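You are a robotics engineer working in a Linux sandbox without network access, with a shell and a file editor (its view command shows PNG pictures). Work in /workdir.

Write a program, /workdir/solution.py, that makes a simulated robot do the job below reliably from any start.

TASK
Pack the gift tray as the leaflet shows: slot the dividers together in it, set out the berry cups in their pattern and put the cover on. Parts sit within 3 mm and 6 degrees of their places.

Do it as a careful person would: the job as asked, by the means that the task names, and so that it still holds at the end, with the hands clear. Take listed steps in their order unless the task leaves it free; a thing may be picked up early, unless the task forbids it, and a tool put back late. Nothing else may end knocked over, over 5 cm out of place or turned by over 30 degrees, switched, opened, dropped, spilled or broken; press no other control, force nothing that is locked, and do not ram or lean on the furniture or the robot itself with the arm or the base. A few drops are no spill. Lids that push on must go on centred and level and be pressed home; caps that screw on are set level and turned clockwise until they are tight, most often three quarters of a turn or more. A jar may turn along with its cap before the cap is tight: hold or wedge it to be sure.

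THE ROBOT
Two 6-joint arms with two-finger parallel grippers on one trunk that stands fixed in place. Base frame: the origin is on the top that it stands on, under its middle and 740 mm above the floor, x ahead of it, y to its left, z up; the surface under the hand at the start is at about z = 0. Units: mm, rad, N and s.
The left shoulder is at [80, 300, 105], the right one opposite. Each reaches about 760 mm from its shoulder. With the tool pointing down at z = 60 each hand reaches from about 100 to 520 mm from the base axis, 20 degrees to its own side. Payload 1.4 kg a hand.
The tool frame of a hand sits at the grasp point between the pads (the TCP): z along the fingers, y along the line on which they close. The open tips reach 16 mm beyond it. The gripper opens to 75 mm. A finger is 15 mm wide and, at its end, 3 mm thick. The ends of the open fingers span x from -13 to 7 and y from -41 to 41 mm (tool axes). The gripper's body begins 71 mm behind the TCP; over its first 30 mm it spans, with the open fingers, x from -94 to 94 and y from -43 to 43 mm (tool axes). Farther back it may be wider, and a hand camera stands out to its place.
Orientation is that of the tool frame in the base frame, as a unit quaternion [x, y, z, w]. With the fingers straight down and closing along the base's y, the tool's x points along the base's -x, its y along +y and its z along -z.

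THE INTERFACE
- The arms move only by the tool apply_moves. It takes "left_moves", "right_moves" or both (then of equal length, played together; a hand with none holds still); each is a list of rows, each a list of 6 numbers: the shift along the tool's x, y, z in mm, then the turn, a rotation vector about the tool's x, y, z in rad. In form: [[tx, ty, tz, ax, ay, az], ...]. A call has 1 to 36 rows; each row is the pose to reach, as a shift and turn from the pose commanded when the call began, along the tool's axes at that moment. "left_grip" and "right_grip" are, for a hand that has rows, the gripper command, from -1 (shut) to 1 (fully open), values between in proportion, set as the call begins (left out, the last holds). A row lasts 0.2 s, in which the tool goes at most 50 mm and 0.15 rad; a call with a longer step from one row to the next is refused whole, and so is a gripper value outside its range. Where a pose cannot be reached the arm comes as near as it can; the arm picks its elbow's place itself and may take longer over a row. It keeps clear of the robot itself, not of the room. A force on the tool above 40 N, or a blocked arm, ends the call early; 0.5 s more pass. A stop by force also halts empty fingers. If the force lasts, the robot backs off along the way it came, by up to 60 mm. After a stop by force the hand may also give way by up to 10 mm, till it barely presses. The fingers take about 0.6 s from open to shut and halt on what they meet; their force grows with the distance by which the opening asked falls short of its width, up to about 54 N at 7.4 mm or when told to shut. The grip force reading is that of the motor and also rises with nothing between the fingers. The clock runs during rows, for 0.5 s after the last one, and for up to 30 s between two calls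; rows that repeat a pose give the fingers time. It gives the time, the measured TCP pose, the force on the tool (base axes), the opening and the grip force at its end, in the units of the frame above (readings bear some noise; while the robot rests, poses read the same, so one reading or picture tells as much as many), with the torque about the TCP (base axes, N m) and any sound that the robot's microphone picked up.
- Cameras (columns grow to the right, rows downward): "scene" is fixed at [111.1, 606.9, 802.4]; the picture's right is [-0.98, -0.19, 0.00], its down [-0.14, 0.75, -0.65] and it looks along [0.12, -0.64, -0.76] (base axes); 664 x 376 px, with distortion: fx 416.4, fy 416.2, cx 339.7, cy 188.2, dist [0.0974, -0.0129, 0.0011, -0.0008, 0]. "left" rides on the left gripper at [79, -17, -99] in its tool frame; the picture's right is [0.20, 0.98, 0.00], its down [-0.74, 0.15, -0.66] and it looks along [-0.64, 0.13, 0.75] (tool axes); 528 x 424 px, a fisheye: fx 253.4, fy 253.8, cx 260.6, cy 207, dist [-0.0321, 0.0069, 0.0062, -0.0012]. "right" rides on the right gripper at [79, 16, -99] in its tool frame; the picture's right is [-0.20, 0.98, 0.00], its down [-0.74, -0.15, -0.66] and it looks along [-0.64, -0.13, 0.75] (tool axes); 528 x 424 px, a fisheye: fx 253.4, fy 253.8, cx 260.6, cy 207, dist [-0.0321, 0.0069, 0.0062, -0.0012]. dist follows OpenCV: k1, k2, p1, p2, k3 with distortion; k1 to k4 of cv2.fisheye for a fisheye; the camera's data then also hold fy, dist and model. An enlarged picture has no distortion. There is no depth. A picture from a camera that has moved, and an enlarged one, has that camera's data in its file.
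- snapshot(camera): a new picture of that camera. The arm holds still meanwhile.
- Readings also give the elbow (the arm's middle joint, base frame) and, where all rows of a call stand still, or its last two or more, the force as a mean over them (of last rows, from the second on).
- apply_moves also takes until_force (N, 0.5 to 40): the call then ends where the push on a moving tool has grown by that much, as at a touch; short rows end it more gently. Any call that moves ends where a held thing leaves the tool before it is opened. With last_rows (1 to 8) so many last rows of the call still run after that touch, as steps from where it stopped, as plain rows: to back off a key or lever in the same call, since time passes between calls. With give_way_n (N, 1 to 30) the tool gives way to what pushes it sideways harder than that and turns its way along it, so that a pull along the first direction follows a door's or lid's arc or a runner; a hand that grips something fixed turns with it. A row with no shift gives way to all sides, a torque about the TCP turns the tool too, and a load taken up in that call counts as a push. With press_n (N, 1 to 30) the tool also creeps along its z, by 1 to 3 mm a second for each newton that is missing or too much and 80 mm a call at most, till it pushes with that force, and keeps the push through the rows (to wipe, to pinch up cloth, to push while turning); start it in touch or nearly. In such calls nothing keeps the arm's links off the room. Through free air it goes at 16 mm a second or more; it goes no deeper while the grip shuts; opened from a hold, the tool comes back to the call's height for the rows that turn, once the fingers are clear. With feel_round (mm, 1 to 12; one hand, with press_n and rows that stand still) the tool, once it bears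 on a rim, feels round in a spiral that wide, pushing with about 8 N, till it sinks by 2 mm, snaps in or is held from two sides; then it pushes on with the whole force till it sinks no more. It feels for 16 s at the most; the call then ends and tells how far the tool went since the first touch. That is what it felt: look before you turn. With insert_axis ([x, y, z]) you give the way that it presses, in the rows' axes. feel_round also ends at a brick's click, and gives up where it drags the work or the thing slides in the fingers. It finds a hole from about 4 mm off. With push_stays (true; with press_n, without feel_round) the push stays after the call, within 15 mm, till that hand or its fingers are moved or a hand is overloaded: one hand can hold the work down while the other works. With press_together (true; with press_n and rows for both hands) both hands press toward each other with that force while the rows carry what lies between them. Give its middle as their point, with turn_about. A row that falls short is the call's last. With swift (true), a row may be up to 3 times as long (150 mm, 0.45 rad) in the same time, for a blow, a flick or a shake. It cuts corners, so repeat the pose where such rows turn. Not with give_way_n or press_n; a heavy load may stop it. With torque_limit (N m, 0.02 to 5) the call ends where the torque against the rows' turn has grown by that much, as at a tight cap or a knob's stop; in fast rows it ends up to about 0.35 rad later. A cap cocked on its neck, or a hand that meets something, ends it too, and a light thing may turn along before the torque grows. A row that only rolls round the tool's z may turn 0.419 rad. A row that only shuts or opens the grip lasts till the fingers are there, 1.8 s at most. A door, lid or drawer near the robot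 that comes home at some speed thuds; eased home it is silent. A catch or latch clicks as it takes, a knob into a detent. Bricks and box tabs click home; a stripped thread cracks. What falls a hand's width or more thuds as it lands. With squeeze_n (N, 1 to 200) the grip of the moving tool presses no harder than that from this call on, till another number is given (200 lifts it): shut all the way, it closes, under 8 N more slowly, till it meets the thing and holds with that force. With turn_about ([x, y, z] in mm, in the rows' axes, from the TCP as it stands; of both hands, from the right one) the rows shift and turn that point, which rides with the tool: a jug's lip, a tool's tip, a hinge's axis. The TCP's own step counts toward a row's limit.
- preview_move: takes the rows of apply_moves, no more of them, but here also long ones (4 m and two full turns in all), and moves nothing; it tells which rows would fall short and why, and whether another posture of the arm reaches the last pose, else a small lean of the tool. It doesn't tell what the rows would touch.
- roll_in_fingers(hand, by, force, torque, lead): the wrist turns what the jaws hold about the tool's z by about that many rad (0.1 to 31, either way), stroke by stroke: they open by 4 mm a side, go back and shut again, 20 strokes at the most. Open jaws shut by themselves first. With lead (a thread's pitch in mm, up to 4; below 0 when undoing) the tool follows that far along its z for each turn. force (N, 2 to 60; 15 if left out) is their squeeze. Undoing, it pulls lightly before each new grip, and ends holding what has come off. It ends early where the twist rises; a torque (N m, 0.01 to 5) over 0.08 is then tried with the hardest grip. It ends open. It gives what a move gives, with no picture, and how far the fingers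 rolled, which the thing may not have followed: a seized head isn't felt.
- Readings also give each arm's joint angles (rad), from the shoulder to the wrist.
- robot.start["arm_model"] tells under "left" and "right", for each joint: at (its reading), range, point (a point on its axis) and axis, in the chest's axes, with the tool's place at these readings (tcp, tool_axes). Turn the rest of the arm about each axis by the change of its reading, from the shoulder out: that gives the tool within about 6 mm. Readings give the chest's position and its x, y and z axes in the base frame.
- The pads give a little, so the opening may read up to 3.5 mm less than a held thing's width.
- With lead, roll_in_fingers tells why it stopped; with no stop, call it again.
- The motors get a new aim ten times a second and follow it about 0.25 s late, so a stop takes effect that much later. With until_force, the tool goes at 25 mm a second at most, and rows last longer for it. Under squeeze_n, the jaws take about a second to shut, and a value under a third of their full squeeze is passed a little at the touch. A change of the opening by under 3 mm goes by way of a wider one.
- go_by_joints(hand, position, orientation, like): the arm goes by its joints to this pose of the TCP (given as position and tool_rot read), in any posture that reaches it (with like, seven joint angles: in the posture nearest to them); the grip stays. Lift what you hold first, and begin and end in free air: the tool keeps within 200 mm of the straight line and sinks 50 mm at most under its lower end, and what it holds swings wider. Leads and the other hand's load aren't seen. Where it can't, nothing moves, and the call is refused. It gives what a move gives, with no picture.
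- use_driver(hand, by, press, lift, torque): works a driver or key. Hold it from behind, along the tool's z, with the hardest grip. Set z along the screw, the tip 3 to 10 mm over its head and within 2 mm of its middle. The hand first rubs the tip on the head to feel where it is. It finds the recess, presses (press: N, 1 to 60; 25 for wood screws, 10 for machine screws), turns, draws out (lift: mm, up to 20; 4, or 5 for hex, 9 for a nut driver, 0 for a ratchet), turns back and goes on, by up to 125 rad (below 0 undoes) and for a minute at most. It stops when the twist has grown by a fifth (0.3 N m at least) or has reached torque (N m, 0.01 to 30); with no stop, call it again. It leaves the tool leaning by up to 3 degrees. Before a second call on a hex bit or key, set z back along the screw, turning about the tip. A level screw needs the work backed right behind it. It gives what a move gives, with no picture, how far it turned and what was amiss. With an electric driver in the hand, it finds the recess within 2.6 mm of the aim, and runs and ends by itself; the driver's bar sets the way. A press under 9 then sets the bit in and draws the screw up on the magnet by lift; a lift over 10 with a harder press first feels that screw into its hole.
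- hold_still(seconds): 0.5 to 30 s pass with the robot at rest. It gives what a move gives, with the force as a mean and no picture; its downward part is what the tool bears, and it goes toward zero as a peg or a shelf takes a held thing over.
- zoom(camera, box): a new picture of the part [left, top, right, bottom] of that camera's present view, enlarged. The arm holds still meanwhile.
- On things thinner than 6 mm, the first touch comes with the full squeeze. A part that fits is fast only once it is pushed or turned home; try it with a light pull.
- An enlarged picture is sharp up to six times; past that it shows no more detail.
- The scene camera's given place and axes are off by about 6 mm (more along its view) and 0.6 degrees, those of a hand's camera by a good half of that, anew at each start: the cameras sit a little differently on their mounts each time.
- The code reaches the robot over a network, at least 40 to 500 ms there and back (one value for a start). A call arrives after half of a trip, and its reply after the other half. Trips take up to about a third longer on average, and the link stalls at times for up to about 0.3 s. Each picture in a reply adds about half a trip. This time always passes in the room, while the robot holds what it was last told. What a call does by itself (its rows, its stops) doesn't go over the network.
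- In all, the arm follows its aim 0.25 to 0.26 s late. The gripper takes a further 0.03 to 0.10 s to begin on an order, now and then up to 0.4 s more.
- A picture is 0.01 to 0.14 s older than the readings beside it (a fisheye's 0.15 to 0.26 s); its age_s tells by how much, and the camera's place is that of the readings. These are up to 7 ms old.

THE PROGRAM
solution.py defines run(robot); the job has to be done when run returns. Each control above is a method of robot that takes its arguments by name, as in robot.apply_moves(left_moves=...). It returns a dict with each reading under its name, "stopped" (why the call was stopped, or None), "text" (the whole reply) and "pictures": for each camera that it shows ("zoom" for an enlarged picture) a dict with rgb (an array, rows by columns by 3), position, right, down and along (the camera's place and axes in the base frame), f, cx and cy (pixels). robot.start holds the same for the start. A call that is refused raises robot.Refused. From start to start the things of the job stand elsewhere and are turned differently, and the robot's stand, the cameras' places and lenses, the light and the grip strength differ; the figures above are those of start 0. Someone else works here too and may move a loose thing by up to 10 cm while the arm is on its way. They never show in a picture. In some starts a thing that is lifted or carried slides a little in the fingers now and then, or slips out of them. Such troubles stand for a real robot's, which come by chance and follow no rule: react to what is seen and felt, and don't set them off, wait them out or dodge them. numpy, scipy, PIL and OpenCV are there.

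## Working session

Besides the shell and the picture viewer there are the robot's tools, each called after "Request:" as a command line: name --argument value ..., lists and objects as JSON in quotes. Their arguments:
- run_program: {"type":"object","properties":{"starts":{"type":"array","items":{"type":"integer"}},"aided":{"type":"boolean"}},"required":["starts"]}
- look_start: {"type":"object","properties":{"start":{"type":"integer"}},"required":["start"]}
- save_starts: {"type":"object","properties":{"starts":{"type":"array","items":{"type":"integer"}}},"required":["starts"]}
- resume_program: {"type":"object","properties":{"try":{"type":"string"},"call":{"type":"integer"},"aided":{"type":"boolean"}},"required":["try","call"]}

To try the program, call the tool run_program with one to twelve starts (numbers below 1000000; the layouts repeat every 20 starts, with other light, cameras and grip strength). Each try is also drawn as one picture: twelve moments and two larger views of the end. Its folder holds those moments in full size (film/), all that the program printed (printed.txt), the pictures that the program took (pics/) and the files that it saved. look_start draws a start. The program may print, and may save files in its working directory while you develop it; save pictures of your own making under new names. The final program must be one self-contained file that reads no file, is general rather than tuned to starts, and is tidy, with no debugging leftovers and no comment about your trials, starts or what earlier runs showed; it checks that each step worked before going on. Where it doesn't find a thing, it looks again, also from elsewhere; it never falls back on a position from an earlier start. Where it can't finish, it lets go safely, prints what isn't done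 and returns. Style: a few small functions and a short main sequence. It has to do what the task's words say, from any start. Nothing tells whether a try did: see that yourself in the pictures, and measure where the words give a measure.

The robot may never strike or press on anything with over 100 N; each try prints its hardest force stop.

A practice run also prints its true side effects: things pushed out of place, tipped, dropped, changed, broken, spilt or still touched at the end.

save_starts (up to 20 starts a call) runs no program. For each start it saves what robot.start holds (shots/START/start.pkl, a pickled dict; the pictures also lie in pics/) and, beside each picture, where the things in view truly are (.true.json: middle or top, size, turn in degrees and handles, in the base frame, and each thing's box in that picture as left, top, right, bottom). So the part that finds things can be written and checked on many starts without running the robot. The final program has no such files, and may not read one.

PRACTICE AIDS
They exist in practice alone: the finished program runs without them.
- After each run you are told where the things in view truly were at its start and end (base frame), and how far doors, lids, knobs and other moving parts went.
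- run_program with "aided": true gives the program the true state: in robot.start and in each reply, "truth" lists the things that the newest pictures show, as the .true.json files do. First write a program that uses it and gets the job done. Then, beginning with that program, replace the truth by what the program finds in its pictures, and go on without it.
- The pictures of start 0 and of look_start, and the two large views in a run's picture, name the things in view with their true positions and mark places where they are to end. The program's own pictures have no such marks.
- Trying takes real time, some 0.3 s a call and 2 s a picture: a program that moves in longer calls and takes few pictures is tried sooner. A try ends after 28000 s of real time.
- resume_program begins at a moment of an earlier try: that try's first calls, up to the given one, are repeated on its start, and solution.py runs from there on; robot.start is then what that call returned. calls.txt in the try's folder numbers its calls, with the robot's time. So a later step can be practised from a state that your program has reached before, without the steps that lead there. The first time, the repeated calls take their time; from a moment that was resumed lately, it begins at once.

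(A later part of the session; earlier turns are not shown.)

```bash
cd /workdir; cat src/f_steps.py
```

```text
# ---------------------------------------------------------------- looking for the parts

def look_over(bench, arm_spots, heading):
    """Pictures of these places, each by the given arm."""
    return [bench.view(arm, spot, heading + 1.3 * k) for k, (arm, spot) in enumerate(arm_spots)]


def survey(bench, heading):
    """Pictures of the whole table. Each arm begins with the tray, which corrects it."""
    spots = np.array([(x, y) for y in (360, 180, 0, -180, -360) for x in (-110, 160)])
    return look_over(bench, [(arm, spot) for arm in bench.arms
                             for spot in [(0, 0)] + [s for s in spots if bench.nearest_arm(s) is arm]], heading)


def find_cups(bench, pictures, cups):
    """Gives lost cups of one colour the best places in the pictures that nothing else explains."""
    taken = FURNITURE[2:] + bench.robot_blocks(bench.arms[0]) + bench.others(None)
    spots = [spot for spot in cup_spots(pictures, cups[0].shapes[0].colour) if depth_to(taken, spot) > 10]
    found = sorted((measure_cup(pictures, cups[0], cup_poses(*spot[:2])) for spot in spots[:len(cups) + 3]), key=lambda result: -result[0])
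    for cup, (by_colour, by_stem, place) in zip(cups, found):
        if by_colour + 0.15 * by_stem > 0.58:
            cup.place, cup.lost = place, False


def find_flat(pictures, part):
    """Finds the tray or the cover."""
    place = part.spot(pictures)
    if place is not None:
        part.place = place
        nearest = sorted(pictures, key=lambda p: norm(p.pixels(moved(inv(p.camera), part.balls(place)[:, :3]).mean(0)) - p.centre * (1, 0.6)))
        part.lost = not any(part.measure(picture) for picture in nearest[:3])


def find_lost(bench, pictures):
    if bench.tray.lost:
        found = Tray()
        found.DRIFT = spread((4, 4, 0.01), (0.003, 0.003, 3))
        find_flat(pictures, found)
        bench.move_tray(found.place)
    for part in bench.parts:
        if part.lost and isinstance(part, Cover):
            find_flat(pictures, part)
        elif part.lost and isinstance(part, Strip):
            nearest = sorted(pictures, key=lambda picture: norm((picture.camera - part.place)[:3, 3]))
            part.find([picture.without(FURNITURE[2:-3] + bench.others(part)) for picture in nearest[:4]])
    for colour in (PINK, WHITE, DARK):
        cups = [part for part in bench.parts if part.lost and isinstance(part, Cup) and part.shapes[0].colour == colour]
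        if cups:
            find_cups(bench, pictures, cups)


def search(bench):
    """Looks for whatever is lost near where it was, and then all over the table."""
    for attempt in range(5):
        lost = [part for part in [bench.tray, *bench.parts] if part.lost]
        if not lost:
            return
        if attempt < 2 and lost[0].place is not None:
            spot = lost[0].place[:3, 3]
            find_lost(bench, look_over(bench, [(bench.nearest_arm(spot), spot)] * 3, 3.9 * attempt))
        elif attempt < 4:
            find_lost(bench, survey(bench, 2.0 * attempt))
    raise Failed(f"the {lost[0].name} was not found")


def check_around(bench, arm, part, wary):
    """Measures a part, and if wary its neighbours, in a new picture. Fails if one of them has been moved."""
    picture, before = bench.look(arm), part.place
    part.lost = not part.measure(picture) and not arm.partner.load
    for other in bench.parts if wary else []:
        near = depth_to(other.blocks(), before[:3, 3]) < 170 and not bench.tray.holds(other)
        if other is not part and near and not isinstance(other, Strip) and bench.in_view(picture, other):
            other.lost = not other.measure(picture, 0.18)
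    if any(other.lost for other in bench.parts) or norm(gap(part.place, before) * np.repeat([1, 40], 3)) > 12:
        raise Failed("something has been moved")


# ---------------------------------------------------------------- planning

class Goals:
    """Poses, in the tray's frame, where a part may be set down, and what speaks against each."""

    def __init__(self, poses, costs=0.0, most=1000):
        costs = costs + np.zeros(len(poses))
        best = np.argsort(costs, kind="stable")[:min(most, np.isfinite(costs).sum())]
        self.poses, self.costs = poses[best], costs[best]


def reach_costs(bench, arm, part, tools, width):
    """What speaks against each tool pose, coming from above; infinite where it is out of reach or would touch."""
    costs, down = np.full(len(tools), np.inf), np.flatnonzero(tools[:, 2, 2] < -0.55)
    if len(down):
        low, short = arm.solve(tools[down])
        down, low = down[short < 0.5], low[short < 0.5]
    if len(down):
        high, short = arm.solve(backed(tools[down], part.HOVER), low)
        postures = np.array([low, high])
        room = bench.clearance(arm, postures.reshape(-1, 6), bench.obstacles(arm, part), width).reshape(2, -1).min(0)
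        spare = np.minimum(postures - arm.limits[0], arm.limits[1] - postures).min((0, 2))
        costs[down] = np.where((room > 0.5) & (short < 0.5), 30 / np.clip(room, 0.5, 20) + 25 * (1 + tools[down, 2, 2]) + 0.3 / (spare + 0.05), np.inf)
    return costs


def from_above(bench, tools):
    """Which tool poses point down enough to set a part down. In the tray the hand stays nearly upright, so that its camera sees the work."""
    return tools[..., 2, 2] < np.where(bench.tray.covers(tools) & (tools[..., 2, 3] < 110), -0.92, -0.55)


def goal_costs(bench, arm, part, goals, grip, grasp):
    """What speaks against each goal, for a part that is held so."""
    tools = bench.tray.place @ goals.poses @ grasp
    return np.where(from_above(bench, tools), reach_costs(bench, arm, part, tools, grip.loose) + goals.costs, np.inf)


def move_costs(bench, arm, part, starts, goals, grip):
    """For each start pose and grasp: what speaks against gripping the part so and bringing it to the best of the goals."""
    picks, puts = starts[:, None] @ grip.poses, bench.tray.place @ goals.poses[:, None] @ grip.poses
    costs, usable = np.full(picks.shape[:2], np.inf), from_above(bench, puts).any(0)
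    costs[:, usable] = reach_costs(bench, arm, part, picks[:, usable].reshape(-1, 4, 4), grip.wide).reshape(len(starts), -1)
    for k in np.flatnonzero(np.isfinite(costs.min(0))):
        costs[:, k] += goal_costs(bench, arm, part, goals, grip, grip.poses[k]).min()
    slant = np.maximum(0.5 - picks[..., 2, :3] @ unit(arm.lens[:3, 3]), 0)
    return costs + grip.costs + 20 * slant


class Move:
    """The best way to bring a part to one of some goals: the arm, the part's turn and the grasp."""

    def __init__(self, bench, part, goals, grip=None, arms=None):
        self.part, self.goals, self.grip, arms = part, goals, grip or part.GRIP, arms or bench.arms
        costs = np.array([move_costs(bench, arm, part, part.place @ part.TURNS, goals, self.grip) for arm in arms])
        arm, turn, grasp = np.unravel_index(costs.argmin(), costs.shape)
        self.cost, self.arm, self.turn, self.grasp = costs.min(), arms[arm], part.TURNS[turn], self.grip.poses[grasp]


def onward_costs(bench, part, poses, goals, arms=None):
    """What speaks against a further move from each of these poses, given in groups that look alike, to the goals."""
    costs = [move_costs(bench, arm, part, bench.tray.place @ poses.reshape(-1, 4, 4), goals, part.GRIP) for arm in arms or bench.arms]
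    return 15 + np.reshape(costs, (len(costs), len(poses), -1)).min((0, 2))


def resting_places(bench, part, near):
    """Where a part can wait: a divider's holder, or free and level spots near a place."""
    if isinstance(part, Strip):
        return Goals(inv(bench.tray.place) @ part.holder[None])
    others = bench.obstacles(bench.arms[0], part)[2:]
    spots, balls = plane(range(-165, 300, 45), range(-540, 541, 45), 0).reshape(-1, 3), part.balls(np.eye(4))
    spots[:, 2] = ground(spots[:, 0], spots[:, 1])
    points = spots[:, None] + balls[:, :3]
    room = (depth_to(others, points) - balls[:, 3]).min(1)
    level = np.all([ground(points[..., 0] + x, points[..., 1] + y) == spots[:, 2:] for x, y in COMPASS[6::12] * (balls[0, 3] * 2 + 5)], (0, 2))
    reach = np.min([abs(norm(spots - arm.shoulder(), axis=1) - 300) for arm in bench.arms], 0)
    costs = 300 / np.clip(room, 1, 60) + (reach + norm(spots - near, axis=1)) / 50
    return Goals(inv(bench.tray.place) @ pose(spots), np.where(level & (room > 12), costs, np.inf), 14)


def varied(goals, changes, costs=0.0):
    """Each goal with each of these changes."""
    return Goals(pairs(goals.poses, changes), (goals.costs[:, None] + costs + np.zeros(len(changes))).ravel())


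def choices(bench, part, goal):
    """Moves that get a part toward its goal, simplest first."""
    yield Move(bench, part, goal)
    if isinstance(part, Strip):
        yield from passing(bench, part, goal)
    else:
        spots, yaws = resting_places(bench, part, (part.place + bench.tray.place)[:3, 3] / 2), part.TURNS[::len(part.TURNS) // 12 or 1]
        onward = onward_costs(bench, part, spots.poses[:, None] @ yaws, goal)
        if lean(part.place) < 45:
            yield Move(bench, part, varied(Goals(spots.poses, spots.costs + onward), yaws))
        else:
            yield from righting(bench, part, varied(Goals(spots.poses, spots.costs + np.minimum(onward, 60)), yaws))
    for other in bench.parts:
        if other is not part and not other.packed and not isinstance(other, Strip) and depth_to(other.blocks(), part.place[:3, 3]) < 100:
            yield set_aside(bench, other, other.place[:3, 3] + 200 * unit((other.place - part.place)[:3, 3]))


def passing(bench, strip, goal):
    """Moves for a divider that lies flat: one hand lifts it by its edges and holds it out aslant to the other."""
    between = inv(bench.tray.place) @ pose(np.mean([arm.shoulder() for arm in bench.arms], 0) + (200, 0, 25))
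    for arm, yaw in zip(bench.arms, (0, 180)):
        poses = between @ turns("z", range(yaw - 60, yaw + 61, 15)) @ about("x", 45)
        yield Move(bench, strip, Goals(poses, onward_costs(bench, strip, poses[:, None] @ strip.TURNS, goal, [arm.partner])), strip.BY_EDGES, [arm])


def righting(bench, cup, spots):
    """Moves for a cup on its side: stand it up, if need be leaning a little, as it rights itself; or lay it where that is easier."""
    tilts = np.array([0, -10, 10, -20, 20])
    upright = varied(spots, [raised(about("y", tilt), 16 * abs(np.sin(np.radians(tilt)))) for tilt in tilts], tilts ** 2 / 40)
    yield Move(bench, cup, upright)
    lying = spots.poses[:, None] @ on_side(100) @ turns("z", (0, 180))
    lying = varied(Goals(lying[:, 0], onward_costs(bench, cup, lying, upright)), turns("z", (0, 180)))
    yield Move(bench, cup, lying)
    yield Move(bench, cup, varied(lying, turns("z", (90,))), cup.BY_ENDS)


def set_aside(bench, part, near):
    """A move that only gets a part out of the way."""
    spots = varied(resting_places(bench, part, near), part.TURNS[::len(part.TURNS) // 12 or 1], 150)
    return Move(bench, part, spots if lean(part.place) < 45 else varied(spots, on_side(100) @ turns("z", (0, 180))))


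def next_move(bench, part, goal):
    """The move to make next; stray cups in the tray come first."""
    for other in bench.parts:
        if isinstance(other, Cup) and other is not part and not other.packed and bench.tray.holds(other):
            return set_aside(bench, other, other.place[:3, 3])
    moves = []
    for move in choices(bench, part, goal):
        moves.append(move)
        if min(move.cost for move in moves) < 45 * len(moves):
            break
    return min(moves, key=lambda move: move.cost)


# ---------------------------------------------------------------- picking and placing

def check_grip(arm):
    """Fails if the opening shows that the part is not in the hand."""
    part = arm.load
    part.place = arm.tool @ part.in_hand
    if not arm.hold.least < arm.width < arm.hold.most:
        part.lost, part.in_hand, arm.load = True, None, None
        arm.grip(arm.hold.loose)
        raise Failed(f"the {part.name} is not in the hand")


def watch(bench, arm):
    """Checks that the part is still in the hand, and by a picture how it sits there."""
    check_grip(arm)
    arm.load.measure_in_hand(bench.look(arm), arm.tool)


def lift(bench, arm, height):
    rocking = arm.hold.sway * arm.load.place[:3, 0] * bench.tray.covers(arm.load.place)
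    arm.glide(raised(arm.tool, height), 4 if rocking.any() else 10, rocking)
    watch(bench, arm)


def pick(bench, move, wary):
    """Comes down on a part while looking at it, grips it and lifts it. If the other hand holds it, that one lets go."""
    arm, part, grasp = move.arm, move.part, move.grasp
    if np.isinf(move.cost):
        raise Failed(f"no hand can reach the {part.name}")
    part.place = part.place @ move.turn
    bench.use(arm)
    arm.grip(move.grip.wide)
    above = backed(part.place @ grasp, max(125 - (part.place @ grasp)[2, 3], 45))
    bench.travel(arm, arm.solve(above[None])[0][0])
    for height, within in ((32, 4), (17, 1.5)):
        check_around(bench, arm, part, wary)
        if bench.clearance(arm, arm.solve((part.place @ grasp)[None])[0], bench.obstacles(arm, part)) < -1.5:
            raise Failed(f"something is in the way of the {part.name}")
        arm.settle(backed(part.place @ grasp, height), within)
    if not arm.settle(part.place @ grasp, 1.2, part.LEVER):
        arm.glide(backed(arm.tool, 50))
        raise Failed(f"the hand does not get to the {part.name}")
    if move.grip.deeper:
        arm.glide(backed(arm.tool, -move.grip.deeper))
    arm.grip(0, move.grip.squeeze)
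    if arm.partner.load:
        let_go(arm.partner)
    arm.load, arm.hold, part.in_hand = part, move.grip, inv(grasp)
    part.in_hand[[0, 2], 3] = (inv(arm.tool) @ part.place)[[0, 2], 3]
    bench.use(arm)
    lift(bench, arm, part.HOVER)


def carry(bench, arm, goals):
    """Carries the held part to above the handiest goal, and returns that."""
    part = arm.load
    costs = goal_costs(bench, arm, part, goals, arm.hold, inv(part.in_hand))
    if np.isinf(costs).all():
        raise Failed(f"the {part.name} can't be set down as it is held")
    goal = goals.poses[costs.argmin()]
    bench.travel(arm, arm.solve(raised(bench.tray.place @ goal @ inv(part.in_hand), part.HOVER)[None])[0][0])
    check_grip(arm)
    return goal


def hand_over(bench, move, goal):
    """Has the other hand take a divider that is held by its edges. Returns the move that this hand has to finish."""
    move.arm.settle(bench.tray.place @ carry(bench, move.arm, move.goals) @ inv(move.part.in_hand), 3)
    watch(bench, move.arm)
    onward = Move(bench, move.part, goal, arms=[move.arm.partner])
    pick(bench, onward, False)
    return onward


def align(bench, arm, goal, within):
    """Brings the held part to a pose in the tray's frame, by eye. Tells whether it is near."""
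    part = arm.load
    for _ in range(4):
        arm.settle(bench.tray.place @ goal @ inv(part.in_hand), 0.75 * within, part.LEVER)
        watch(bench, arm)
        miss = arm.off_by(bench.tray.place @ goal @ inv(part.in_hand), part.LEVER)
        if miss < within or bench.tray.lost:
            break
    return miss < 3 * within and not bench.tray.lost


def lower(bench, arm, goal):
    """Lowers the held part to a pose in the tray's frame. Tells whether it has got there."""
    part = arm.load
    if not all(align(bench, arm, raised(goal, height), within) for height, within in part.STAGES):
        return False
    seat = bench.tray.place @ goal @ inv(part.in_hand)
    for depth in (1, 5, 14):
        if not arm.glide(raised(seat, -depth), 2.5, arm.hold.sway * part.place[:3, 0]) or arm.tool[2, 3] < seat[2, 3] + 1 + depth / 2:
            break
    if depth > 1:
        arm.glide(arm.tool)
    check_grip(arm)
    return part.miss(bench.tray.place @ goal) < 2.5


def let_go(arm):
    part = arm.load
    arm.grip(arm.hold.loose)
    arm.load = part.in_hand = None
    arm.glide(backed(arm.tool, part.HOVER))


def put(bench, arm, goals):
    """Sets the held part down at the handiest goal, lets go and looks where it has come to rest."""
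    part = arm.load
    for _ in range(4):
        goal = carry(bench, arm, goals)
        if lower(bench, arm, goal):
            break
        lift(bench, arm, max(goal[2, 3] + part.HOVER - part.place[2, 3], 5))
        search(bench)
    else:
        raise Failed(f"the {part.name} does not go home")
    let_go(arm)
    part.place = bench.tray.place @ goal
    if 5 < lean(goal) < 45:
        part.place = cup_poses(*part.place[:2, 3])[0]
    part.lost = not part.measure(bench.look(arm))


def free_hands(bench):
    """Sets down whatever a hand still holds, at a resting place or else right below."""
    for arm in bench.arms:
        try:
            if arm.load:
                put(bench, arm, set_aside(bench, arm.load, arm.tool[:3, 3]).goals)
        except Failed:
            if arm.load:
                arm.load.lost = True
                arm.glide(raised(arm.tool, FLOOR_Z - arm.load.balls(arm.load.place)[:, 2].min()), 5)
                let_go(arm)


def handiest(bench, name, goal):
    """The part of this name that is at the goal already, or else the loose one that is easiest to bring there."""
    parts = [part for part in bench.parts if part.name == name]
    there = [part for part in parts if norm((bench.tray.place @ goal - part.place)[:3, 3]) < 20]
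    return there[0] if there else min((part for part in parts if not part.packed), key=lambda part: Move(bench, part, Goals(goal @ part.TURNS)).cost)


def fit_in(bench, name, goal):
    """Brings a part of this name to a place in the tray."""
    wary = True
    for _ in range(10):
        search(bench)
        part = handiest(bench, name, goal)
        part.packed = part.miss(bench.tray.place @ goal) < 1
        if part.packed:
            return
        goals = Goals(goal @ part.TURNS)
        move = next_move(bench, part, goals)
        try:
            pick(bench, move, wary)
            if move.grip is Strip.BY_EDGES:
                move = hand_over(bench, move, goals)
            put(bench, move.arm, move.goals)
        except Failed:
            wary = False
            free_hands(bench)
    raise Failed(f"the {name} is not in its place")


def inspect(bench, jobs):
    """Looks at the tray from two sides. Tells whether each of these parts is at its place."""
    names, spot = [name for name, _ in jobs], bench.tray.place[:3, 3]
    pictures = look_over(bench, [(bench.nearest_arm(spot), spot)] * 2, 0.1)
    for part in bench.parts:
        if part.packed and part.name in names:
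            part.lost = not any([part.measure(picture) for picture in pictures])
            part.packed = not part.lost and min(part.miss(bench.tray.place @ goal) for name, goal in jobs if name == part.name) < 1.2
    return sum(part.packed for part in bench.parts if part.name in names) == len(jobs)


def pack(bench, jobs):
    """Does one step of the leaflet, till all of it is seen to be right."""
    for _ in range(3):
        for name, goal in jobs:
            fit_in(bench, name, goal)
        if inspect(bench, jobs):
            return
    raise Failed(f"a {jobs[-1][0]} does not stay in its place")


# ---------------------------------------------------------------- the job

def places(name, cells, yaw=0):
    """Goals in the tray's frame, from positions counted in cells."""
    return [(name, pose((x * PITCH, y * PITCH, FLOOR_Z)) @ about("z", yaw)) for x, y in cells]


LEAFLET_STEPS = {
    "gold dividers": places("gold divider", [(0.5, 0), (-0.5, 0)], 90),
    "white dividers": places("white divider", [(0, 0.5), (0, -0.5)]),
    "berry cups": (places("dark cup", [(0, 0)]) + places("white cup", [(0, 1), (1, 0), (-1, 0), (0, -1)])
                   + places("pink cup", [(1, 1), (-1, 1), (1, -1), (-1, -1)])),
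    "cover": places("cover", [(0, 0)])}


def find_board(robot):
    """The board's pose in the base frame. If the first pictures don't show it, the hands turn to look from elsewhere."""
    pictures, arms = list(robot.start["pictures"].values()), [Arm(robot, side, np.eye(4)) for side in SIDES]
    for turn in (0.3, 0.6, -0.3, None):
        board = find_tray([Picture(data, np.array([0, 0, 100.0])) for data in pictures])
        if board is not None:
            return board
        if turn is not None:
            for arm, other, sign in zip(arms, arms[::-1], (1, -1)):
                arm.partner = other
                arm.follow([np.array([sign * turn, *FOLDED])])
            pictures = [robot.snapshot(camera=camera)["pictures"][camera] for camera in ("scene", *SIDES)]
    raise Failed("the tray was not found")


def set_up(robot):
    """Finds the board, corrects the arms and finds the parts."""
    strips = [Strip("gold divider", GOLD, at) for at in HOLDERS[:2]] + [Strip("white divider", WHITE, at) for at in HOLDERS[2:]]
    cups = [Cup("dark cup", DARK)] + [Cup(name, colour) for name, colour in [("white cup", WHITE), ("pink cup", PINK)] * 4]
    bench = Bench(robot, inv(find_board(robot)), [*strips, Cover(), *cups])
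    find_lost(bench, survey(bench, 0.0))
    return bench


def run(robot):
    bench, to_do = None, dict(LEAFLET_STEPS)
    try:
        bench = set_up(robot)
        for step, jobs in LEAFLET_STEPS.items():
            pack(bench, jobs)
            del to_do[step]
    except (Failed, robot.Refused) as trouble:
        print(f"Not done: {', '.join(to_do)} ({trouble}).")
    if bench:
        free_hands(bench)
        for arm in bench.arms:
            bench.use(arm)
```

```bash
cd /workdir/dev; cat foot.py; cat x2.py; cat lg.sh; cat view.py; cat vw.py; cat calls.py; cat tr.py; cat t32.py; cat mk.py; cat ed.py
```

```text
# ================= development logging
import pickle as _pickle, time as _time, traceback as _tb
np.set_printoptions(linewidth=200, precision=2, suppress=True)
LOG = []; _lines = open('log.txt', 'w'); _state = dict(n=0, t=0, t0=_time.time())
def say(*a):
    print('[%3d %5.0f %4.0f]' % (_state['n'], _state['t'], _time.time() - _state['t0']), *a, file=_lines, flush=True)
def v6(T): return vector6(T) * [1, 1, 1, 57.296, 57.296, 57.296]
class Spy:
    def __init__(s, r): s._r = r; s.start = r.start; s.Refused = r.Refused; s.truth = None
    def __getattr__(s, name):
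        def call(**kw):
            _state['n'] += 1
            t0 = _time.time(); r = getattr(s._r, name)(**kw); _state['in ' + name] = _state.get('in ' + name, 0) + _time.time() - t0
            _state['t'] = r.get('time_s', _state['t'])
            if r.get('truth'): s.truth = r['truth']
            LOG.append(dict(kind='call', n=_state['n'], name=name, kw=kw, r={k: v for k, v in r.items() if k not in ('pictures', 'text')}))
            odd = [l for l in r['text'].split('\n') if 'reach' in l or 'sound' in l or 'heard' in l]
            if r['stopped'] or odd: say('!!', name, r['stopped'], odd)
            return r
        return call
_look = Arm.look
def _logged_look(s, *a, **k):
    before = s.tool; pre = dict(errors=s.errors.copy(), cov=s.cov.astype(np.float32))
    p, place = _look(s, *a, **k); p.n = _state['n']; _state['width'] = s.width
    LOG.append(dict(kind='look', n=p.n, side=s.side, camera=p.camera, tool=s.tool, lens=s.lens, width=s.width, joints=s.joints, slack=s.slack, share=max(p.shares),
                    stand=s.stand, cast=s.cast.copy(), truth=s.robot.truth, tray=place, **pre))
    say('  look', s.side[0], 'shares %.2f %.2f' % tuple(p.shares), 'jump', gap(s.tool, before) * [1, 1, 1, 57.3, 57.3, 57.3], 'at', s.tool[:3, 3].round(), 'tray', v6(place)[[0, 1, 5]], _true(a[0])[:28] if p.shares[1] else '')
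    return p, place
Arm.look = _logged_look
def _wrap(owner, name, after=None, before=None):
    f = getattr(owner, name) if owner else globals()[name]
    def g(*a, **k):
        if before: before(*a, **k)
        try: r = f(*a, **k)
        except Failed as e:
            if not hasattr(e, 'said'): e.said = 1; say('FAILED', e)
            raise
        if after: after(r, *a, **k)
        return r
    setattr(owner, name, g) if owner else globals().__setitem__(name, g)
def _fp(r, picture, shape, guess, frame, cov, reaches):
    _state['share'] = r[1][-1]; _state['shares'] = r[1]
_wrap(None, 'fit_pose', _fp)
_wrap(None, 'measure_cup', lambda r, *a: _state.update(score=r[0]))
def _true(part):
    t = _state['spy'].truth
    if not t: return ''
    m = moved(part.place, [(0, 0, {Tray: 28.5, Strip: 14, Cup: 25, Cover: 44}[type(part)])])[0] + _state.get('o', 0)
    t = [x for x in t if {Tray: 'gift tray', Strip: 'strip', Cup: 'cup', Cover: 'cover'}[type(part)] in x['name'] and 'board' not in x['name']]
    if not t: return ''
    x = min(t, key=lambda x: norm(x['centre'] - m)); return 'est-true %s tilt %s yaw %s' % (m - x['centre'], x['tilt'], x['yaw'])
def _rec(kind, s, picture, ok):
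    LOG.append(dict(kind=kind, n=getattr(picture, 'n', 0), name=s.name, place=s.place, in_hand=s.in_hand, ok=ok))
def _m(r, s, picture, *a):
    _rec('measure', s, picture, r)
    if not isinstance(s, Tray) or not r or norm(s.place[:3, 3] - _state.get('tr', 0)) > 0.7: _state.update(tr=s.place[:3, 3]) if isinstance(s, Tray) else 0; say('  measure', s.name, r, 'share %.2f' % _state['share'], ('score %.2f' % _state['score']) if isinstance(s, Cup) else '', v6(s.place), _true(s))
_wrap(Part, 'measure', _m)
def _h(r, s, picture, tool):
    s.place = tool @ s.in_hand; _rec('hand', s, picture, r)
    say('  inhand', 'share', np.round(_state['shares'], 2), 'w %.1f' % _state['width'], v6(DOWN @ s.in_hand), 'place', v6(s.place), _true(s))
_wrap(Part, 'measure_in_hand', _h)
_wrap(None, 'pick', before=lambda b, m, w: say('PICK', m.part.name, v6(m.part.place).round(), len(m.goals.poses), 'goals cost %.0f' % m.cost, m.arm.side, '' if m.grip is m.part.GRIP else 'OTHERGRIP', 'tilt %.0f' % (180 - lean(m.part.place @ m.turn @ m.grasp))))
_wrap(None, 'put', before=lambda b, a, g: say('PUT', a.load.name, len(g.poses), a.side, 'tilt %.0f' % (180 - lean(a.tool))))
_wrap(None, 'fit_in', after=lambda r, b, n, g: say('DONE', n, g[:2, 3], '%.2f' % min(p.miss(b.tray.place @ g) for p in b.parts if p.name == n)))
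_wrap(None, 'inspect', after=lambda r, b, j: say('INSPECT', r))
_wrap(None, 'lower', after=lambda r, b, a, g: r or say('NOT HOME %.1f' % a.load.miss(b.tray.place @ g)))
_wrap(None, 'find_lost', after=lambda r, b, p: say('found', [(q.name[:6], q.place[:2, 3].round().astype(int).tolist(), round(lean(q.place))) if not q.lost else q.name + ' LOST' for q in b.parts[4:]] if any(q.lost for q in b.parts) or _state['n'] < 50 else 'all'))
_run = globals().get('run')
def run(robot):
    try:
        _state['spy'] = Spy(robot)
        for t in robot.start.get('truth', []):
            if 'strip' in t['name'] and t['centre'][0] > 300 and 'o' not in _state: _state['o'] = np.array([290. if t['centre'][0] in (430, 475) else 240., t['centre'][1], 0])
        globals().get('trial', _run)(_state['spy'])
    except Exception:
        say(_tb.format_exc()); print(_tb.format_exc()[-600:])
    say('END cpu %.0f' % _time.process_time(), {k: round(v) for k, v in _state.items() if k.startswith('in ')})
    _pickle.dump(dict(log=LOG, start={k: v for k, v in robot.start.items() if k != 'pictures'}), open('log.pkl', 'wb'))
def _sf(r, s, pictures):
    LOG.append(dict(kind='find', ns=[p.n for p in pictures], n=_state['n'], name=s.name, place=s.place, lost=s.lost, before=_state['before'], others=_state['others']))
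    say('FIND', s.name, 'lost' if s.lost else 'ok', 'lean %.0f' % lean(s.place), v6(s.place).round(1), _true(s))
_wrap(Strip, 'find', _sf, lambda s, p: _state.update(before=s.place, others=FURNITURE[2:-3] + _state['bench'].others(s)))
_wrap(None, 'find_lost', before=lambda b, p: _state.update(bench=b))
_wrap(None, 'hand_over', before=lambda *a: say('HANDOVER'))
# experiment: let go of each divider in mid-air once
_put0 = put
def trial(robot):
    rng = np.random.RandomState(int(abs(robot.start['left_position'][0] * 100 + robot.start['right_position'][2] * 1e4)) % 99991)
    def put1(bench, arm, goals):
        part = arm.load
        if hasattr(part, 'dropped'): return _put0(bench, arm, goals)
        part.dropped = True
        goal = bench.tray.place @ goals.poses[goal_costs(bench, arm, part, goals, arm.hold, inv(part.in_hand)).argmin()]
        u, roll = rng.choice([0.1, 0.3, 0.5, 0.7, 0.9, 1.0]), rng.choice([0, -6, 6, -12, 12])
        d = gap(goal, part.place); at = pose(part.place[:3, 3] * (1, 1, 0) + u * d[:3] * (1, 1, 0) + (0, 0, rng.uniform(55, 85)), (0, 0, u * d[5])) @ pose(turn=vector6(part.place)[3:]) @ about('x', roll)
        say('DROP', part.name, u, roll, v6(at).round())
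        bench.travel(arm, arm.solve((at @ inv(part.in_hand))[None], arm.joints)[0][0])
        arm.grip(12)
        arm.hold = Strip.GRIP
        check_grip(arm)
    globals()['put'] = put1
    del LEAFLET_STEPS['berry cups'], LEAFLET_STEPS['cover']
    _run(robot)
#!/bin/bash
# usage: lg.sh run [grep pattern] [from] [to]
cut -c1-5,17-215 /workdir/runs/$1/log.txt | sed 's/  */ /g; s/\[ /[/g; s/ \]/]/g; s/-0\. /0 /g; s/\. / /g; s/\.\]/]/g; s/est-true/e-t/; s/shares/sh/; s/share/sh/' | grep -E "${2:-.}" | awk -F'[][ ]' -v a=${3:-0} -v b=${4:-99999} '{n=$2+0} n>=a && n<=b'
import sys,pickle,glob,json,os
sys.path.insert(0,'/workdir')
from main import *
from PIL import Image
np.set_printoptions(linewidth=200,precision=2,suppress=True)
PAL={TEAL:(0,150,150),PURPLE:(130,0,220),WOOD:(200,160,60),WHITE:(255,255,255),PINK:(255,150,200),DARK:(120,50,0),LEAF:(0,220,0),RED:(255,0,0),RIBBON:(255,0,130),BLACK:(0,0,0),OTHER:(100,100,255)}
def lab(p):
    o=np.zeros(p.labels.shape+(3,),np.uint8)
    for k,c in PAL.items(): o[p.labels==k]=c
    o[p.hidden>0]=o[p.hidden>0]//3+40;return o
def tile(ims,cols,out='/workdir/m.png'):
    w=max(i.shape[1] for i in ims);h=max(i.shape[0] for i in ims)
    W=Image.new('RGB',(w*cols,h*((len(ims)+cols-1)//cols)))
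    for k,i in enumerate(ims): W.paste(Image.fromarray(np.clip(i,0,255).astype(np.uint8)),((k%cols)*w,(k//cols)*h))
    W.save(out)
def over(im,p,shape,seen,z=1,off=(0,0),reach=2):
    P,n,i,o=shape.outline(p,seen)
    if not len(P): return im
    uv=p.pixels(moved(seen,P));d=p.edges(uv,n,i,o,reach,shape.by_light)
    for u,e in zip(uv,d): cv2.circle(im,tuple(np.round((u-off+.5)*z-.5).astype(int)),0 if z<2 else 1,(255,0,0) if np.isnan(e) else (0,255,0) if abs(e)<1.2 else (255,255,0),-1)
    return im
def big(p,z=1): return np.ascontiguousarray(cv2.resize(np.clip(p.rgb,0,255).astype(np.uint8),None,fx=z,fy=z,interpolation=cv2.INTER_CUBIC))
def rawpic(f):
    p=json.load(open(f[:-4]+'.json'));p['rgb']=np.array(Image.open(f).convert('RGB'));return p
def looks(run,ns=None):
    run=run if '/' in run else '/workdir/runs/'+run
    out=[]
    L=pickle.load(open(run+'/log.pkl','rb'))['log'];F=sorted((f for f in glob.glob(run+'/pics/*.png') if '/000_' not in f),key=lambda f:int(os.path.basename(f).split('_')[0]))
    N=[e['n'] for e in L if e['kind']=='call' and e['name'] in ('snapshot','zoom')];F=dict(zip(N,F[len(F)-len(N):]))
    for e in L:
        if e['kind']=='look' and (ns is None or e['n'] in ns):
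            p=Picture(rawpic(F[e['n']]),e['cast'].copy());hide_gripper(p,e['lens'],e['width'])
            p.camera=e['camera'];p.e=e;p.n=e['n'];p.share=e['share'];out.append(p)
    return out
def mosaic(P,z=0,xr=(500,-400),yr=(900,-800),res=2):
    x,y=np.meshgrid(np.arange(xr[0],xr[1],-res),np.arange(yr[0],yr[1],-res),indexing='ij');X=np.stack([x,y,x*0+z],-1);S=0;W=1e-12
    for p in P:
        uv=p.pixels(moved(inv(p.camera),X.reshape(-1,3))).reshape(*x.shape,2).astype(np.float32)
        w=(p.labels_at(uv)>0)*(200/norm(X-p.camera[:3,3],axis=-1))**10
        S=S+cv2.remap(p.rgb,uv,None,cv2.INTER_LINEAR)*w[...,None];W=W+w[...,None]
    o=np.ascontiguousarray(np.clip(S/W*1.3,0,255).astype(np.uint8))
    for v in range(-800,901,100):
        c=int((yr[0]-v)/res);cv2.line(o,(c,0),(c,8),(255,0,0));cv2.putText(o,str(v),(c-14,20),0,.35,(255,0,0))
        c=int((xr[0]-v)/res);cv2.line(o,(0,c),(8,c),(255,0,0));cv2.putText(o,str(v),(10,c+4),0,.35,(255,0,0))
    return o
def truth(s):
    T={}
    for f in glob.glob(f'/workdir/shots/{s%20}/pics/*.true.json'):
        for t in json.load(open(f))['things']: T[tuple(t['centre'])]=t
    o=np.array(max(c for c in T if 'strip' in T[c]['name']))*(1,1,0)-(185,0,0)
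    return o,[dict(t,at=np.array(c)-o) for c,t in T.items()]
def crop(p,X,half=45,n=200,shapes=(),labels=False,gain=1.3):
    c=moved(inv(p.camera),[X])[0];uv=p.pixels(c);r=half/norm(c)*p.focal[0];z=n/(2*r)
    M=np.array([[1/z,0,uv[0]-r],[0,1/z,uv[1]-r]]);w=lambda i,f:cv2.warpAffine(i,M,(n,n),flags=f|cv2.WARP_INVERSE_MAP)
    im=w(np.clip(p.rgb*gain,0,255).astype(np.uint8),cv2.INTER_CUBIC)
    for sh,T in shapes: over(im,p,sh,inv(p.camera)@T,z,uv-r+.5-.5/z)
    return [im,w(lab(p),cv2.INTER_NEAREST)] if labels else [im]
# python vw.py run n1 n2 ... : crops around the measured/held part with overlay + labels
from view import *
def part_of(e):
    n=e['name']
    s=Cup(n,dict(d=DARK,w=WHITE,p=PINK)[n[0]]) if 'cup' in n else Strip(n,GOLD if 'gold' in n else WHITE,(0,0)) if 'div' in n else Cover()
    s.place=e['place'];s.shape=s.shapes[0];return s
if __name__=='__main__':
    run=sys.argv[1];ns=[int(a) for a in sys.argv[2:]]
    L=pickle.load(open('/workdir/runs/'+run+'/log.pkl','rb'))['log'];P={p.n:p for p in looks(run,ns)};ims=[]
    for n in ns:
        e=next(e for e in L if e['kind'] in('hand','measure') and e['n']==n and e['name']!='tray');s=part_of(e)
        c=isinstance(s,Cup)
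        a=crop(P[n],moved(s.place,[(0,0,25 if c else 20)])[0],50 if c else 110,260,[(s.shape,s.place)],True)
        cv2.putText(a[0],str(n),(3,14),0,.5,(255,255,0));ims+=a
    tile(ims,4 if len(ns)<5 else 6)
# python calls.py run from to
import sys,pickle,numpy as np
np.set_printoptions(precision=1,suppress=True,linewidth=200)
L=pickle.load(open('/workdir/runs/'+sys.argv[1]+'/log.pkl','rb'))['log']
for e in L:
    if e['kind']=='call' and int(sys.argv[2])<=e['n']<=int(sys.argv[3]) and e['name']!='snapshot':
        s='left' if 'left_moves' in e['kw'] or e['kw'].get('hand')=='left' else 'right';r=e['r'];m=e['kw'].get(s+'_moves',[[0]*6])
        print(e['n'],s[0],len(m),'rows last',np.array(m[-1][:3]),'pos',r[s+'_position'],'F',r[s+'_force'],'w',r[s+'_width'],r[s+'_gripper_force'],r['stopped'] or '',r.get('sound',''))
# changes in truth over a run:  python tr.py run [name filter]
import sys,pickle,numpy as np
D=pickle.load(open('/workdir/runs/'+sys.argv[1]+'/log.pkl','rb'));flt=sys.argv[2] if len(sys.argv)>2 else ''
seen={}
for e in D['log']:
    if e['kind']=='call':
        for t in e['r'].get('truth') or []:
            k=(t['name'],tuple(t['centre']),t['yaw'],t['tilt'])
            if flt in t['name']: seen.setdefault(k,[]).append(e['n'])
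for k,v in seen.items(): print(k,v[0],'..',v[-1])
# rebuild a bench with the arm errors of a logged run
from view import *
import t25
def logged(run,n):
    s=int(run.split('start')[1]);b=t25.bench(s%20);L=pickle.load(open('/workdir/runs/'+run+'/log.pkl','rb'))['log']
    for e in L:
        if e['kind']=='look' and e['n']<=n:
            a=b.arms[SIDES.index(e['side'])];a.errors,a.stand,a.lens=e['errors'],e['stand'],e['lens']
    return b
if __name__=='__main__':
    b=logged('019_start20',106);part=b.parts[3];b.parts[2].place=pose((0,28.5,17))
    for a in b.arms:
        print(a.side,(a.errors[OFFSET]*57.3).round(1),a.limits.round(2).tolist())
        for tilt in (-45,-30,-15,0,15):
            row=[]
            for x in (-55,-35,-8,20,35,55):
                for t in part.TURNS:
                    g=part.place@t@pose((x,0,24))@DOWN@about('y',tilt)@pose((0,0,-10))
                    q,s=a.solve(np.array([g,raised(g,35)]));r=b.clearance(a,q,b.obstacles(a,part),9).min()
                    row.append('%3.0f/%3.0f'%(s.max(),r))
            print(tilt,*row)
import glob,sys
src=''.join(open(f).read() for f in sorted(glob.glob('/workdir/src/*.py')))
open('/workdir/main.py','w').write(src)
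if len(sys.argv)>1:
    foot='' if sys.argv[1]=='final' else open('/workdir/dev/foot.py').read()+''.join(open('/workdir/dev/'+a).read() for a in sys.argv[1:] if a!='dev')
    open('/workdir/solution.py','w').write(src+foot)
def sub(f,a,b,n=1):
    f='/workdir/'+(f if '/' in f else 'src/'+f);s=open(f).read(); assert s.count(a)>=1,(f,a); open(f,'w').write(s.replace(a,b) if n==0 else s.replace(a,b,n))
def between(f,a,b,new):
    f='/workdir/'+(f if '/' in f else 'src/'+f);s=open(f).read(); i=s.index(a); j=s.index(b,i) if b else len(s); open(f,'w').write(s[:i]+new+s[j:])
```

```bash
cd /workdir/dev; for s in 21 22 24; do echo == $s; ./lg.sh 020_start$s 'DROP|FIND|PICK|HANDOVER|PUT|DONE|FAILED|NOT HOME|!!|END'; done
```

```text
== 21
[29 PICK gold divider [-30 255 12 0 0 90] 2 goals cost 16 left tilt 0
[41 DROP gold divider 1.0 12 [28 -1 73 10 -9 -90]
[42 !! apply_moves stopped in row 29 (left hand): the arm was blocked (forearm on something outside); the commanded pose is now the measured one []
[51 FIND gold divider ok lean 86 [26.3 16.5 34.8 86.6 7 25.1] e-t [0.13 -0.61 0.82] tilt 86 yaw 21.0
[51 PICK gold divider [-75 255 12 0 0 90] 2 goals cost 21 left tilt 0
[64 DROP gold divider 0.5 -6 [-23 127 60 -2 10 -180]
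[73 FIND gold divider ok lean 83 [-11.7 137.3 21.5 30.6 102.5 117.2] e-t [0.45 -0.77 1.19] tilt 86 yaw -31.0
[73 PICK gold divider [-12 137 21 31 103 117] 9 goals cost 62 left OTHERGRIP tilt 7
[88 FAILED the gold divider is not in the hand
[94 FIND gold divider ok lean 82 [-11.4 138.9 19.5 30.9 101.8 119.9] e-t [-0.5 -0.11 1.55] tilt 83 yaw -29.0
[94 PICK gold divider [-11 139 20 31 102 120] 9 goals cost 62 left OTHERGRIP tilt 9
[109 FAILED the gold divider is not in the hand
[115 FIND gold divider ok lean 80 [-12.2 138.3 19.9 30.6 100.4 120.9] e-t [-1.31 -0.7 2.25] tilt 83 yaw -29.0
[115 PICK gold divider [-12 138 20 31 100 121] 9 goals cost 61 left OTHERGRIP tilt 10
[130 FAILED the gold divider is not in the hand
[136 FIND gold divider ok lean 82 [-11.7 139.3 19.6 31.4 101.5 119.6] e-t [-0.69 -0.75 1.6] tilt 83 yaw -30.0
[136 PICK gold divider [-12 139 20 31 102 120] 9 goals cost 62 left OTHERGRIP tilt 9
[151 FAILED the gold divider is not in the hand
[157 FIND gold divider ok lean 82 [-12 138.7 19.7 31.4 101.9 119.4] e-t [-1 -0.36 1.63] tilt 83 yaw -30.0
[157 PICK gold divider [-12 139 20 31 102 119] 9 goals cost 62 left OTHERGRIP tilt 9
[172 FAILED the gold divider is not in the hand
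[178 FIND gold divider ok lean 83 [-12.3 138.9 20 31.4 102.6 118.7] e-t [-1.24 -0.11 1.75] tilt 83 yaw -30.0
[178 PICK gold divider [-12 139 20 31 103 119] 9 goals cost 63 left OTHERGRIP tilt 8
[193 FAILED the gold divider is not in the hand
[199 FIND gold divider ok lean 80 [-11.7 139 18.8 31 100.1 120.7] e-t [-0.75 -0.08 1.16] tilt 83 yaw -30.0
[199 PICK gold divider [-12 139 19 31 100 121] 9 goals cost 62 left OTHERGRIP tilt 10
[214 FAILED the gold divider is not in the hand
[220 FIND gold divider ok lean 82 [-12.7 137.8 19.6 31.3 102 119.3] e-t [-0.75 -0.25 1.5] tilt 83 yaw -30.0
[220 PICK gold divider [-13 138 20 31 102 119] 9 goals cost 63 left OTHERGRIP tilt 9
[236 FAILED the gold divider is not in the hand
[236 FAILED the gold divider is not in its place
[237 END cpu 27 {'in go_by_joints': 2, 'in apply_moves': 238, 'in snapshot': 57}
== 22
[28 PICK gold divider [-30 255 12 0 0 90] 2 goals cost 16 left tilt 0
[39 DROP gold divider 0.9 -12 [22 25 79 -10 7 -72]
[48 FIND gold divider ok lean 83 [26.9 24.9 32.7 64.2 71.8 93.2] e-t [0.16 0.92 -0.57] tilt 87 yaw 108.0
[48 PICK gold divider [-75 255 12 0 0 90] 2 goals cost 21 left tilt 0
[58 DROP gold divider 0.9 6 [18 25 67 5 -5 -72]
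[67 FIND gold divider ok lean 95 [15.7 25.9 35.6 -53.8 -89.8 72.5] e-t [-0.52 0.58 0.43] tilt 93 yaw 109.0
[67 PICK gold divider [16 26 36 -54 -90 73] 9 goals cost 60 left OTHERGRIP tilt 11
[78 HANDOVER
[81 PICK gold divider [-25 -99 68 42 20 -18] 2 goals cost inf right tilt 37
[81 FAILED no hand can reach the gold divider
[81 PUT gold divider 4 left tilt 54
[81 FAILED the gold divider can't be set down as it is held
[91 FIND gold divider ok lean 96 [-32.3 -97.9 17.8 -9 -129.2 115.4] e-t [-0.49 -0.61 0.23] tilt 97 yaw 171.0
[91 PICK gold divider [-32 -98 18 -9 -129 115] 9 goals cost 64 left OTHERGRIP tilt 6
[107 HANDOVER
[110 PICK gold divider [-20 -82 84 45 -6 -14] 2 goals cost inf right tilt 49
[110 FAILED no hand can reach the gold divider
[110 PUT gold divider 4 left tilt 45
[110 FAILED the gold divider can't be set down as it is held
[119 FIND gold divider ok lean 101 [-32.4 -103 24.1 -12.6 -132.9 108.6] e-t [-2.24 -0.43 5.32] tilt 95 yaw 168.0
[119 PICK gold divider [-32 -103 24 -13 -133 109] 9 goals cost 62 left OTHERGRIP tilt 11
[135 FAILED the gold divider is not in the hand
[142 FIND gold divider ok lean 96 [-30.1 -99.7 17.1 95.3 -9.4 -9.9] e-t [-0.05 -0.35 -0.27] tilt 96 yaw 168.0
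[142 PICK gold divider [-30 -100 17 95 -9 -10] 9 goals cost 64 left OTHERGRIP tilt 6
[158 HANDOVER
[161 PICK gold divider [-20 -81 85 45 6 15] 2 goals cost inf right tilt 49
[161 FAILED no hand can reach the gold divider
[161 PUT gold divider 4 left tilt 45
[161 FAILED the gold divider can't be set down as it is held
[170 FIND gold divider ok lean 94 [-4.2 -106.9 16.8 94.1 6.7 8] e-t [0.01 -0.73 -0.23] tilt 95 yaw -171.0
[170 PICK gold divider [-4 -107 17 94 7 8] 9 goals cost 61 left OTHERGRIP tilt 4
[182 HANDOVER
[185 PICK gold divider [-20 -80 84 45 6 14] 2 goals cost inf right tilt 49
[185 FAILED no hand can reach the gold divider
[185 PUT gold divider 4 left tilt 45
[185 FAILED the gold divider can't be set down as it is held
[194 FIND gold divider ok lean 93 [-3.5 -106.9 16.4 92.6 7.4 9.1] e-t [0.01 -0.62 -0.3] tilt 95 yaw -170.0
[194 PICK gold divider [-4 -107 16 93 7 9] 9 goals cost 60 left OTHERGRIP tilt 3
[205 HANDOVER
[208 PICK gold divider [-21 -79 84 45 6 14] 2 goals cost inf right tilt 50
[208 FAILED no hand can reach the gold divider
[208 PUT gold divider 4 left tilt 45
[208 FAILED the gold divider can't be set down as it is held
[217 FIND gold divider ok lean 93 [-5.2 -105.6 16.3 92.8 7.1 9.1] e-t [0.26 -0.38 -0.46] tilt 95 yaw -170.0
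[217 PICK gold divider [-5 -106 16 93 7 9] 9 goals cost 60 left OTHERGRIP tilt 3
[231 HANDOVER
[234 PICK gold divider [-18 -80 84 45 6 14] 2 goals cost inf right tilt 49
[234 FAILED no hand can reach the gold divider
[234 PUT gold divider 4 left tilt 45
[234 FAILED the gold divider can't be set down as it is held
[236 !! apply_moves None ["left hand out of reach, approached as far as the arm can: row 1 (row 1: the arm can't take that pose from this posture; short by 0.0 mm and 0.087 rad)"]
[244 FIND gold divider ok lean 93 [-2.1 -107.3 16.4 92.8 8 9.7] e-t [-0.37 -1.02 -0.38] tilt 95 yaw -169.0
[244 PICK gold divider [-2 -107 16 93 8 10] 9 goals cost 60 left OTHERGRIP tilt 3
[258 HANDOVER
[261 PICK gold divider [-21 -80 84 45 6 14] 2 goals cost inf right tilt 49
[261 FAILED no hand can reach the gold divider
[261 PUT gold divider 4 left tilt 44
[261 FAILED the gold divider can't be set down as it is held
[264 FAILED the gold divider is not in its place
[265 END cpu 33 {'in go_by_joints': 2, 'in apply_moves': 299, 'in snapshot': 69}
== 24
[29 PICK gold divider [-30 255 12 0 0 90] 2 goals cost 16 left tilt 0
[41 DROP gold divider 0.7 12 [10 75 69 12 -3 -36]
[50 FIND gold divider ok lean 105 [9.7 68 40.7 -27.4 -121.1 87.8] e-t [-0.27 0.05 0.14] tilt 105 yaw 147.0
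[50 PICK gold divider [-75 255 12 0 0 90] 2 goals cost 16 left tilt 0
[60 DROP gold divider 0.3 0 [-44 178 62 0 1 90]
[69 FIND gold divider ok lean 87 [-41.5 176.3 24.6 68.4 68.5 76.3] e-t [-0.54 0.22 1.19] tilt 90 yaw -86.0
[69 PICK gold divider [-41 176 25 68 69 76] 8 goals cost 54 left OTHERGRIP tilt 5
[82 HANDOVER
[85 PICK gold divider [-29 -183 85 45 12 29] 2 goals cost inf right tilt 50
[85 FAILED no hand can reach the gold divider
[85 PUT gold divider 4 left tilt 44
[85 FAILED the gold divider can't be set down as it is held
[95 FIND gold divider ok lean 90 [-23.8 -188.2 13.8 89.3 16.5 16.6] e-t [-0.72 -0.3 0.71] tilt 90 yaw -159.0
[95 PICK gold divider [-24 -188 14 89 17 17] 8 goals cost 62 left OTHERGRIP tilt 0
[107 HANDOVER
[110 PICK gold divider [-25 -183 84 44 12 28] 2 goals cost inf right tilt 49
[110 FAILED no hand can reach the gold divider
[110 PUT gold divider 4 left tilt 44
[110 FAILED the gold divider can't be set down as it is held
[120 FIND gold divider ok lean 89 [-23.6 -185.5 13.4 87.4 19.7 20.4] e-t [-0.52 -0.09 0.63] tilt 90 yaw -154.0
[120 PICK gold divider [-24 -185 13 87 20 20] 8 goals cost 63 left OTHERGRIP tilt 1
[136 HANDOVER
[139 PICK gold divider [-26 -183 85 44 12 28] 2 goals cost inf right tilt 49
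[139 FAILED no hand can reach the gold divider
[139 PUT gold divider 4 left tilt 45
[139 FAILED the gold divider can't be set down as it is held
[149 FIND gold divider ok lean 91 [-22.9 -186.3 13.7 89.1 19.8 20] e-t [-0.93 0.09 0.51] tilt 90 yaw -155.0
[149 PICK gold divider [-23 -186 14 89 20 20] 8 goals cost 63 left OTHERGRIP tilt 1
[162 HANDOVER
[165 PICK gold divider [-32 -175 93 40 23 28] 2 goals cost inf right tilt 44
[165 FAILED no hand can reach the gold divider
[165 PUT gold divider 4 left tilt 44
[165 FAILED the gold divider can't be set down as it is held
[176 FIND gold divider ok lean 91 [-33.2 -175.8 13.3 87.6 28.3 28.3] e-t [-0.93 -0.08 0.06] tilt 90 yaw -144.0
[176 PICK gold divider [-33 -176 13 88 28 28] 8 goals cost 64 left OTHERGRIP tilt 1
[188 HANDOVER
[191 PICK gold divider [-24 -183 83 44 12 28] 2 goals cost inf right tilt 49
[191 FAILED no hand can reach the gold divider
[191 PUT gold divider 4 left tilt 45
[191 FAILED the gold divider can't be set down as it is held
[201 FIND gold divider ok lean 90 [-22.3 -187.2 12.9 88.7 19.7 20.1] e-t [-0.29 -0.84 -0.18] tilt 90 yaw -155.0
[201 PICK gold divider [-22 -187 13 89 20 20] 8 goals cost 64 left OTHERGRIP tilt 0
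[213 HANDOVER
[216 PICK gold divider [-33 -176 92 40 23 28] 2 goals cost inf right tilt 44
[216 FAILED no hand can reach the gold divider
[216 PUT gold divider 4 left tilt 44
[216 FAILED the gold divider can't be set down as it is held
[227 FIND gold divider ok lean 91 [-33.6 -176.1 13.3 87.3 28.5 28.6] e-t [-0.34 -0.39 0.11] tilt 90 yaw -144.0
[227 PICK gold divider [-34 -176 13 87 28 29] 8 goals cost 64 left OTHERGRIP tilt 1
[239 HANDOVER
[242 PICK gold divider [-25 -183 83 44 12 28] 2 goals cost inf right tilt 49
[242 FAILED no hand can reach the gold divider
[242 PUT gold divider 4 left tilt 45
[242 FAILED the gold divider can't be set down as it is held
[252 FIND gold divider ok lean 90 [-23.1 -186.1 13.4 87.9 21 21.4] e-t [-0.73 -0.56 0.52] tilt 90 yaw -153.0
[252 PICK gold divider [-23 -186 13 88 21 21] 8 goals cost 62 left OTHERGRIP tilt 0
[264 HANDOVER
[267 PICK gold divider [-27 -183 86 43 18 41] 2 goals cost inf right tilt 49
[267 FAILED no hand can reach the gold divider
[267 PUT gold divider 4 left tilt 45
[267 FAILED the gold divider can't be set down as it is held
[270 FAILED the gold divider is not in its place
[271 END cpu 33 {'in go_by_joints': 1, 'in apply_moves': 380, 'in snapshot': 78}
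```

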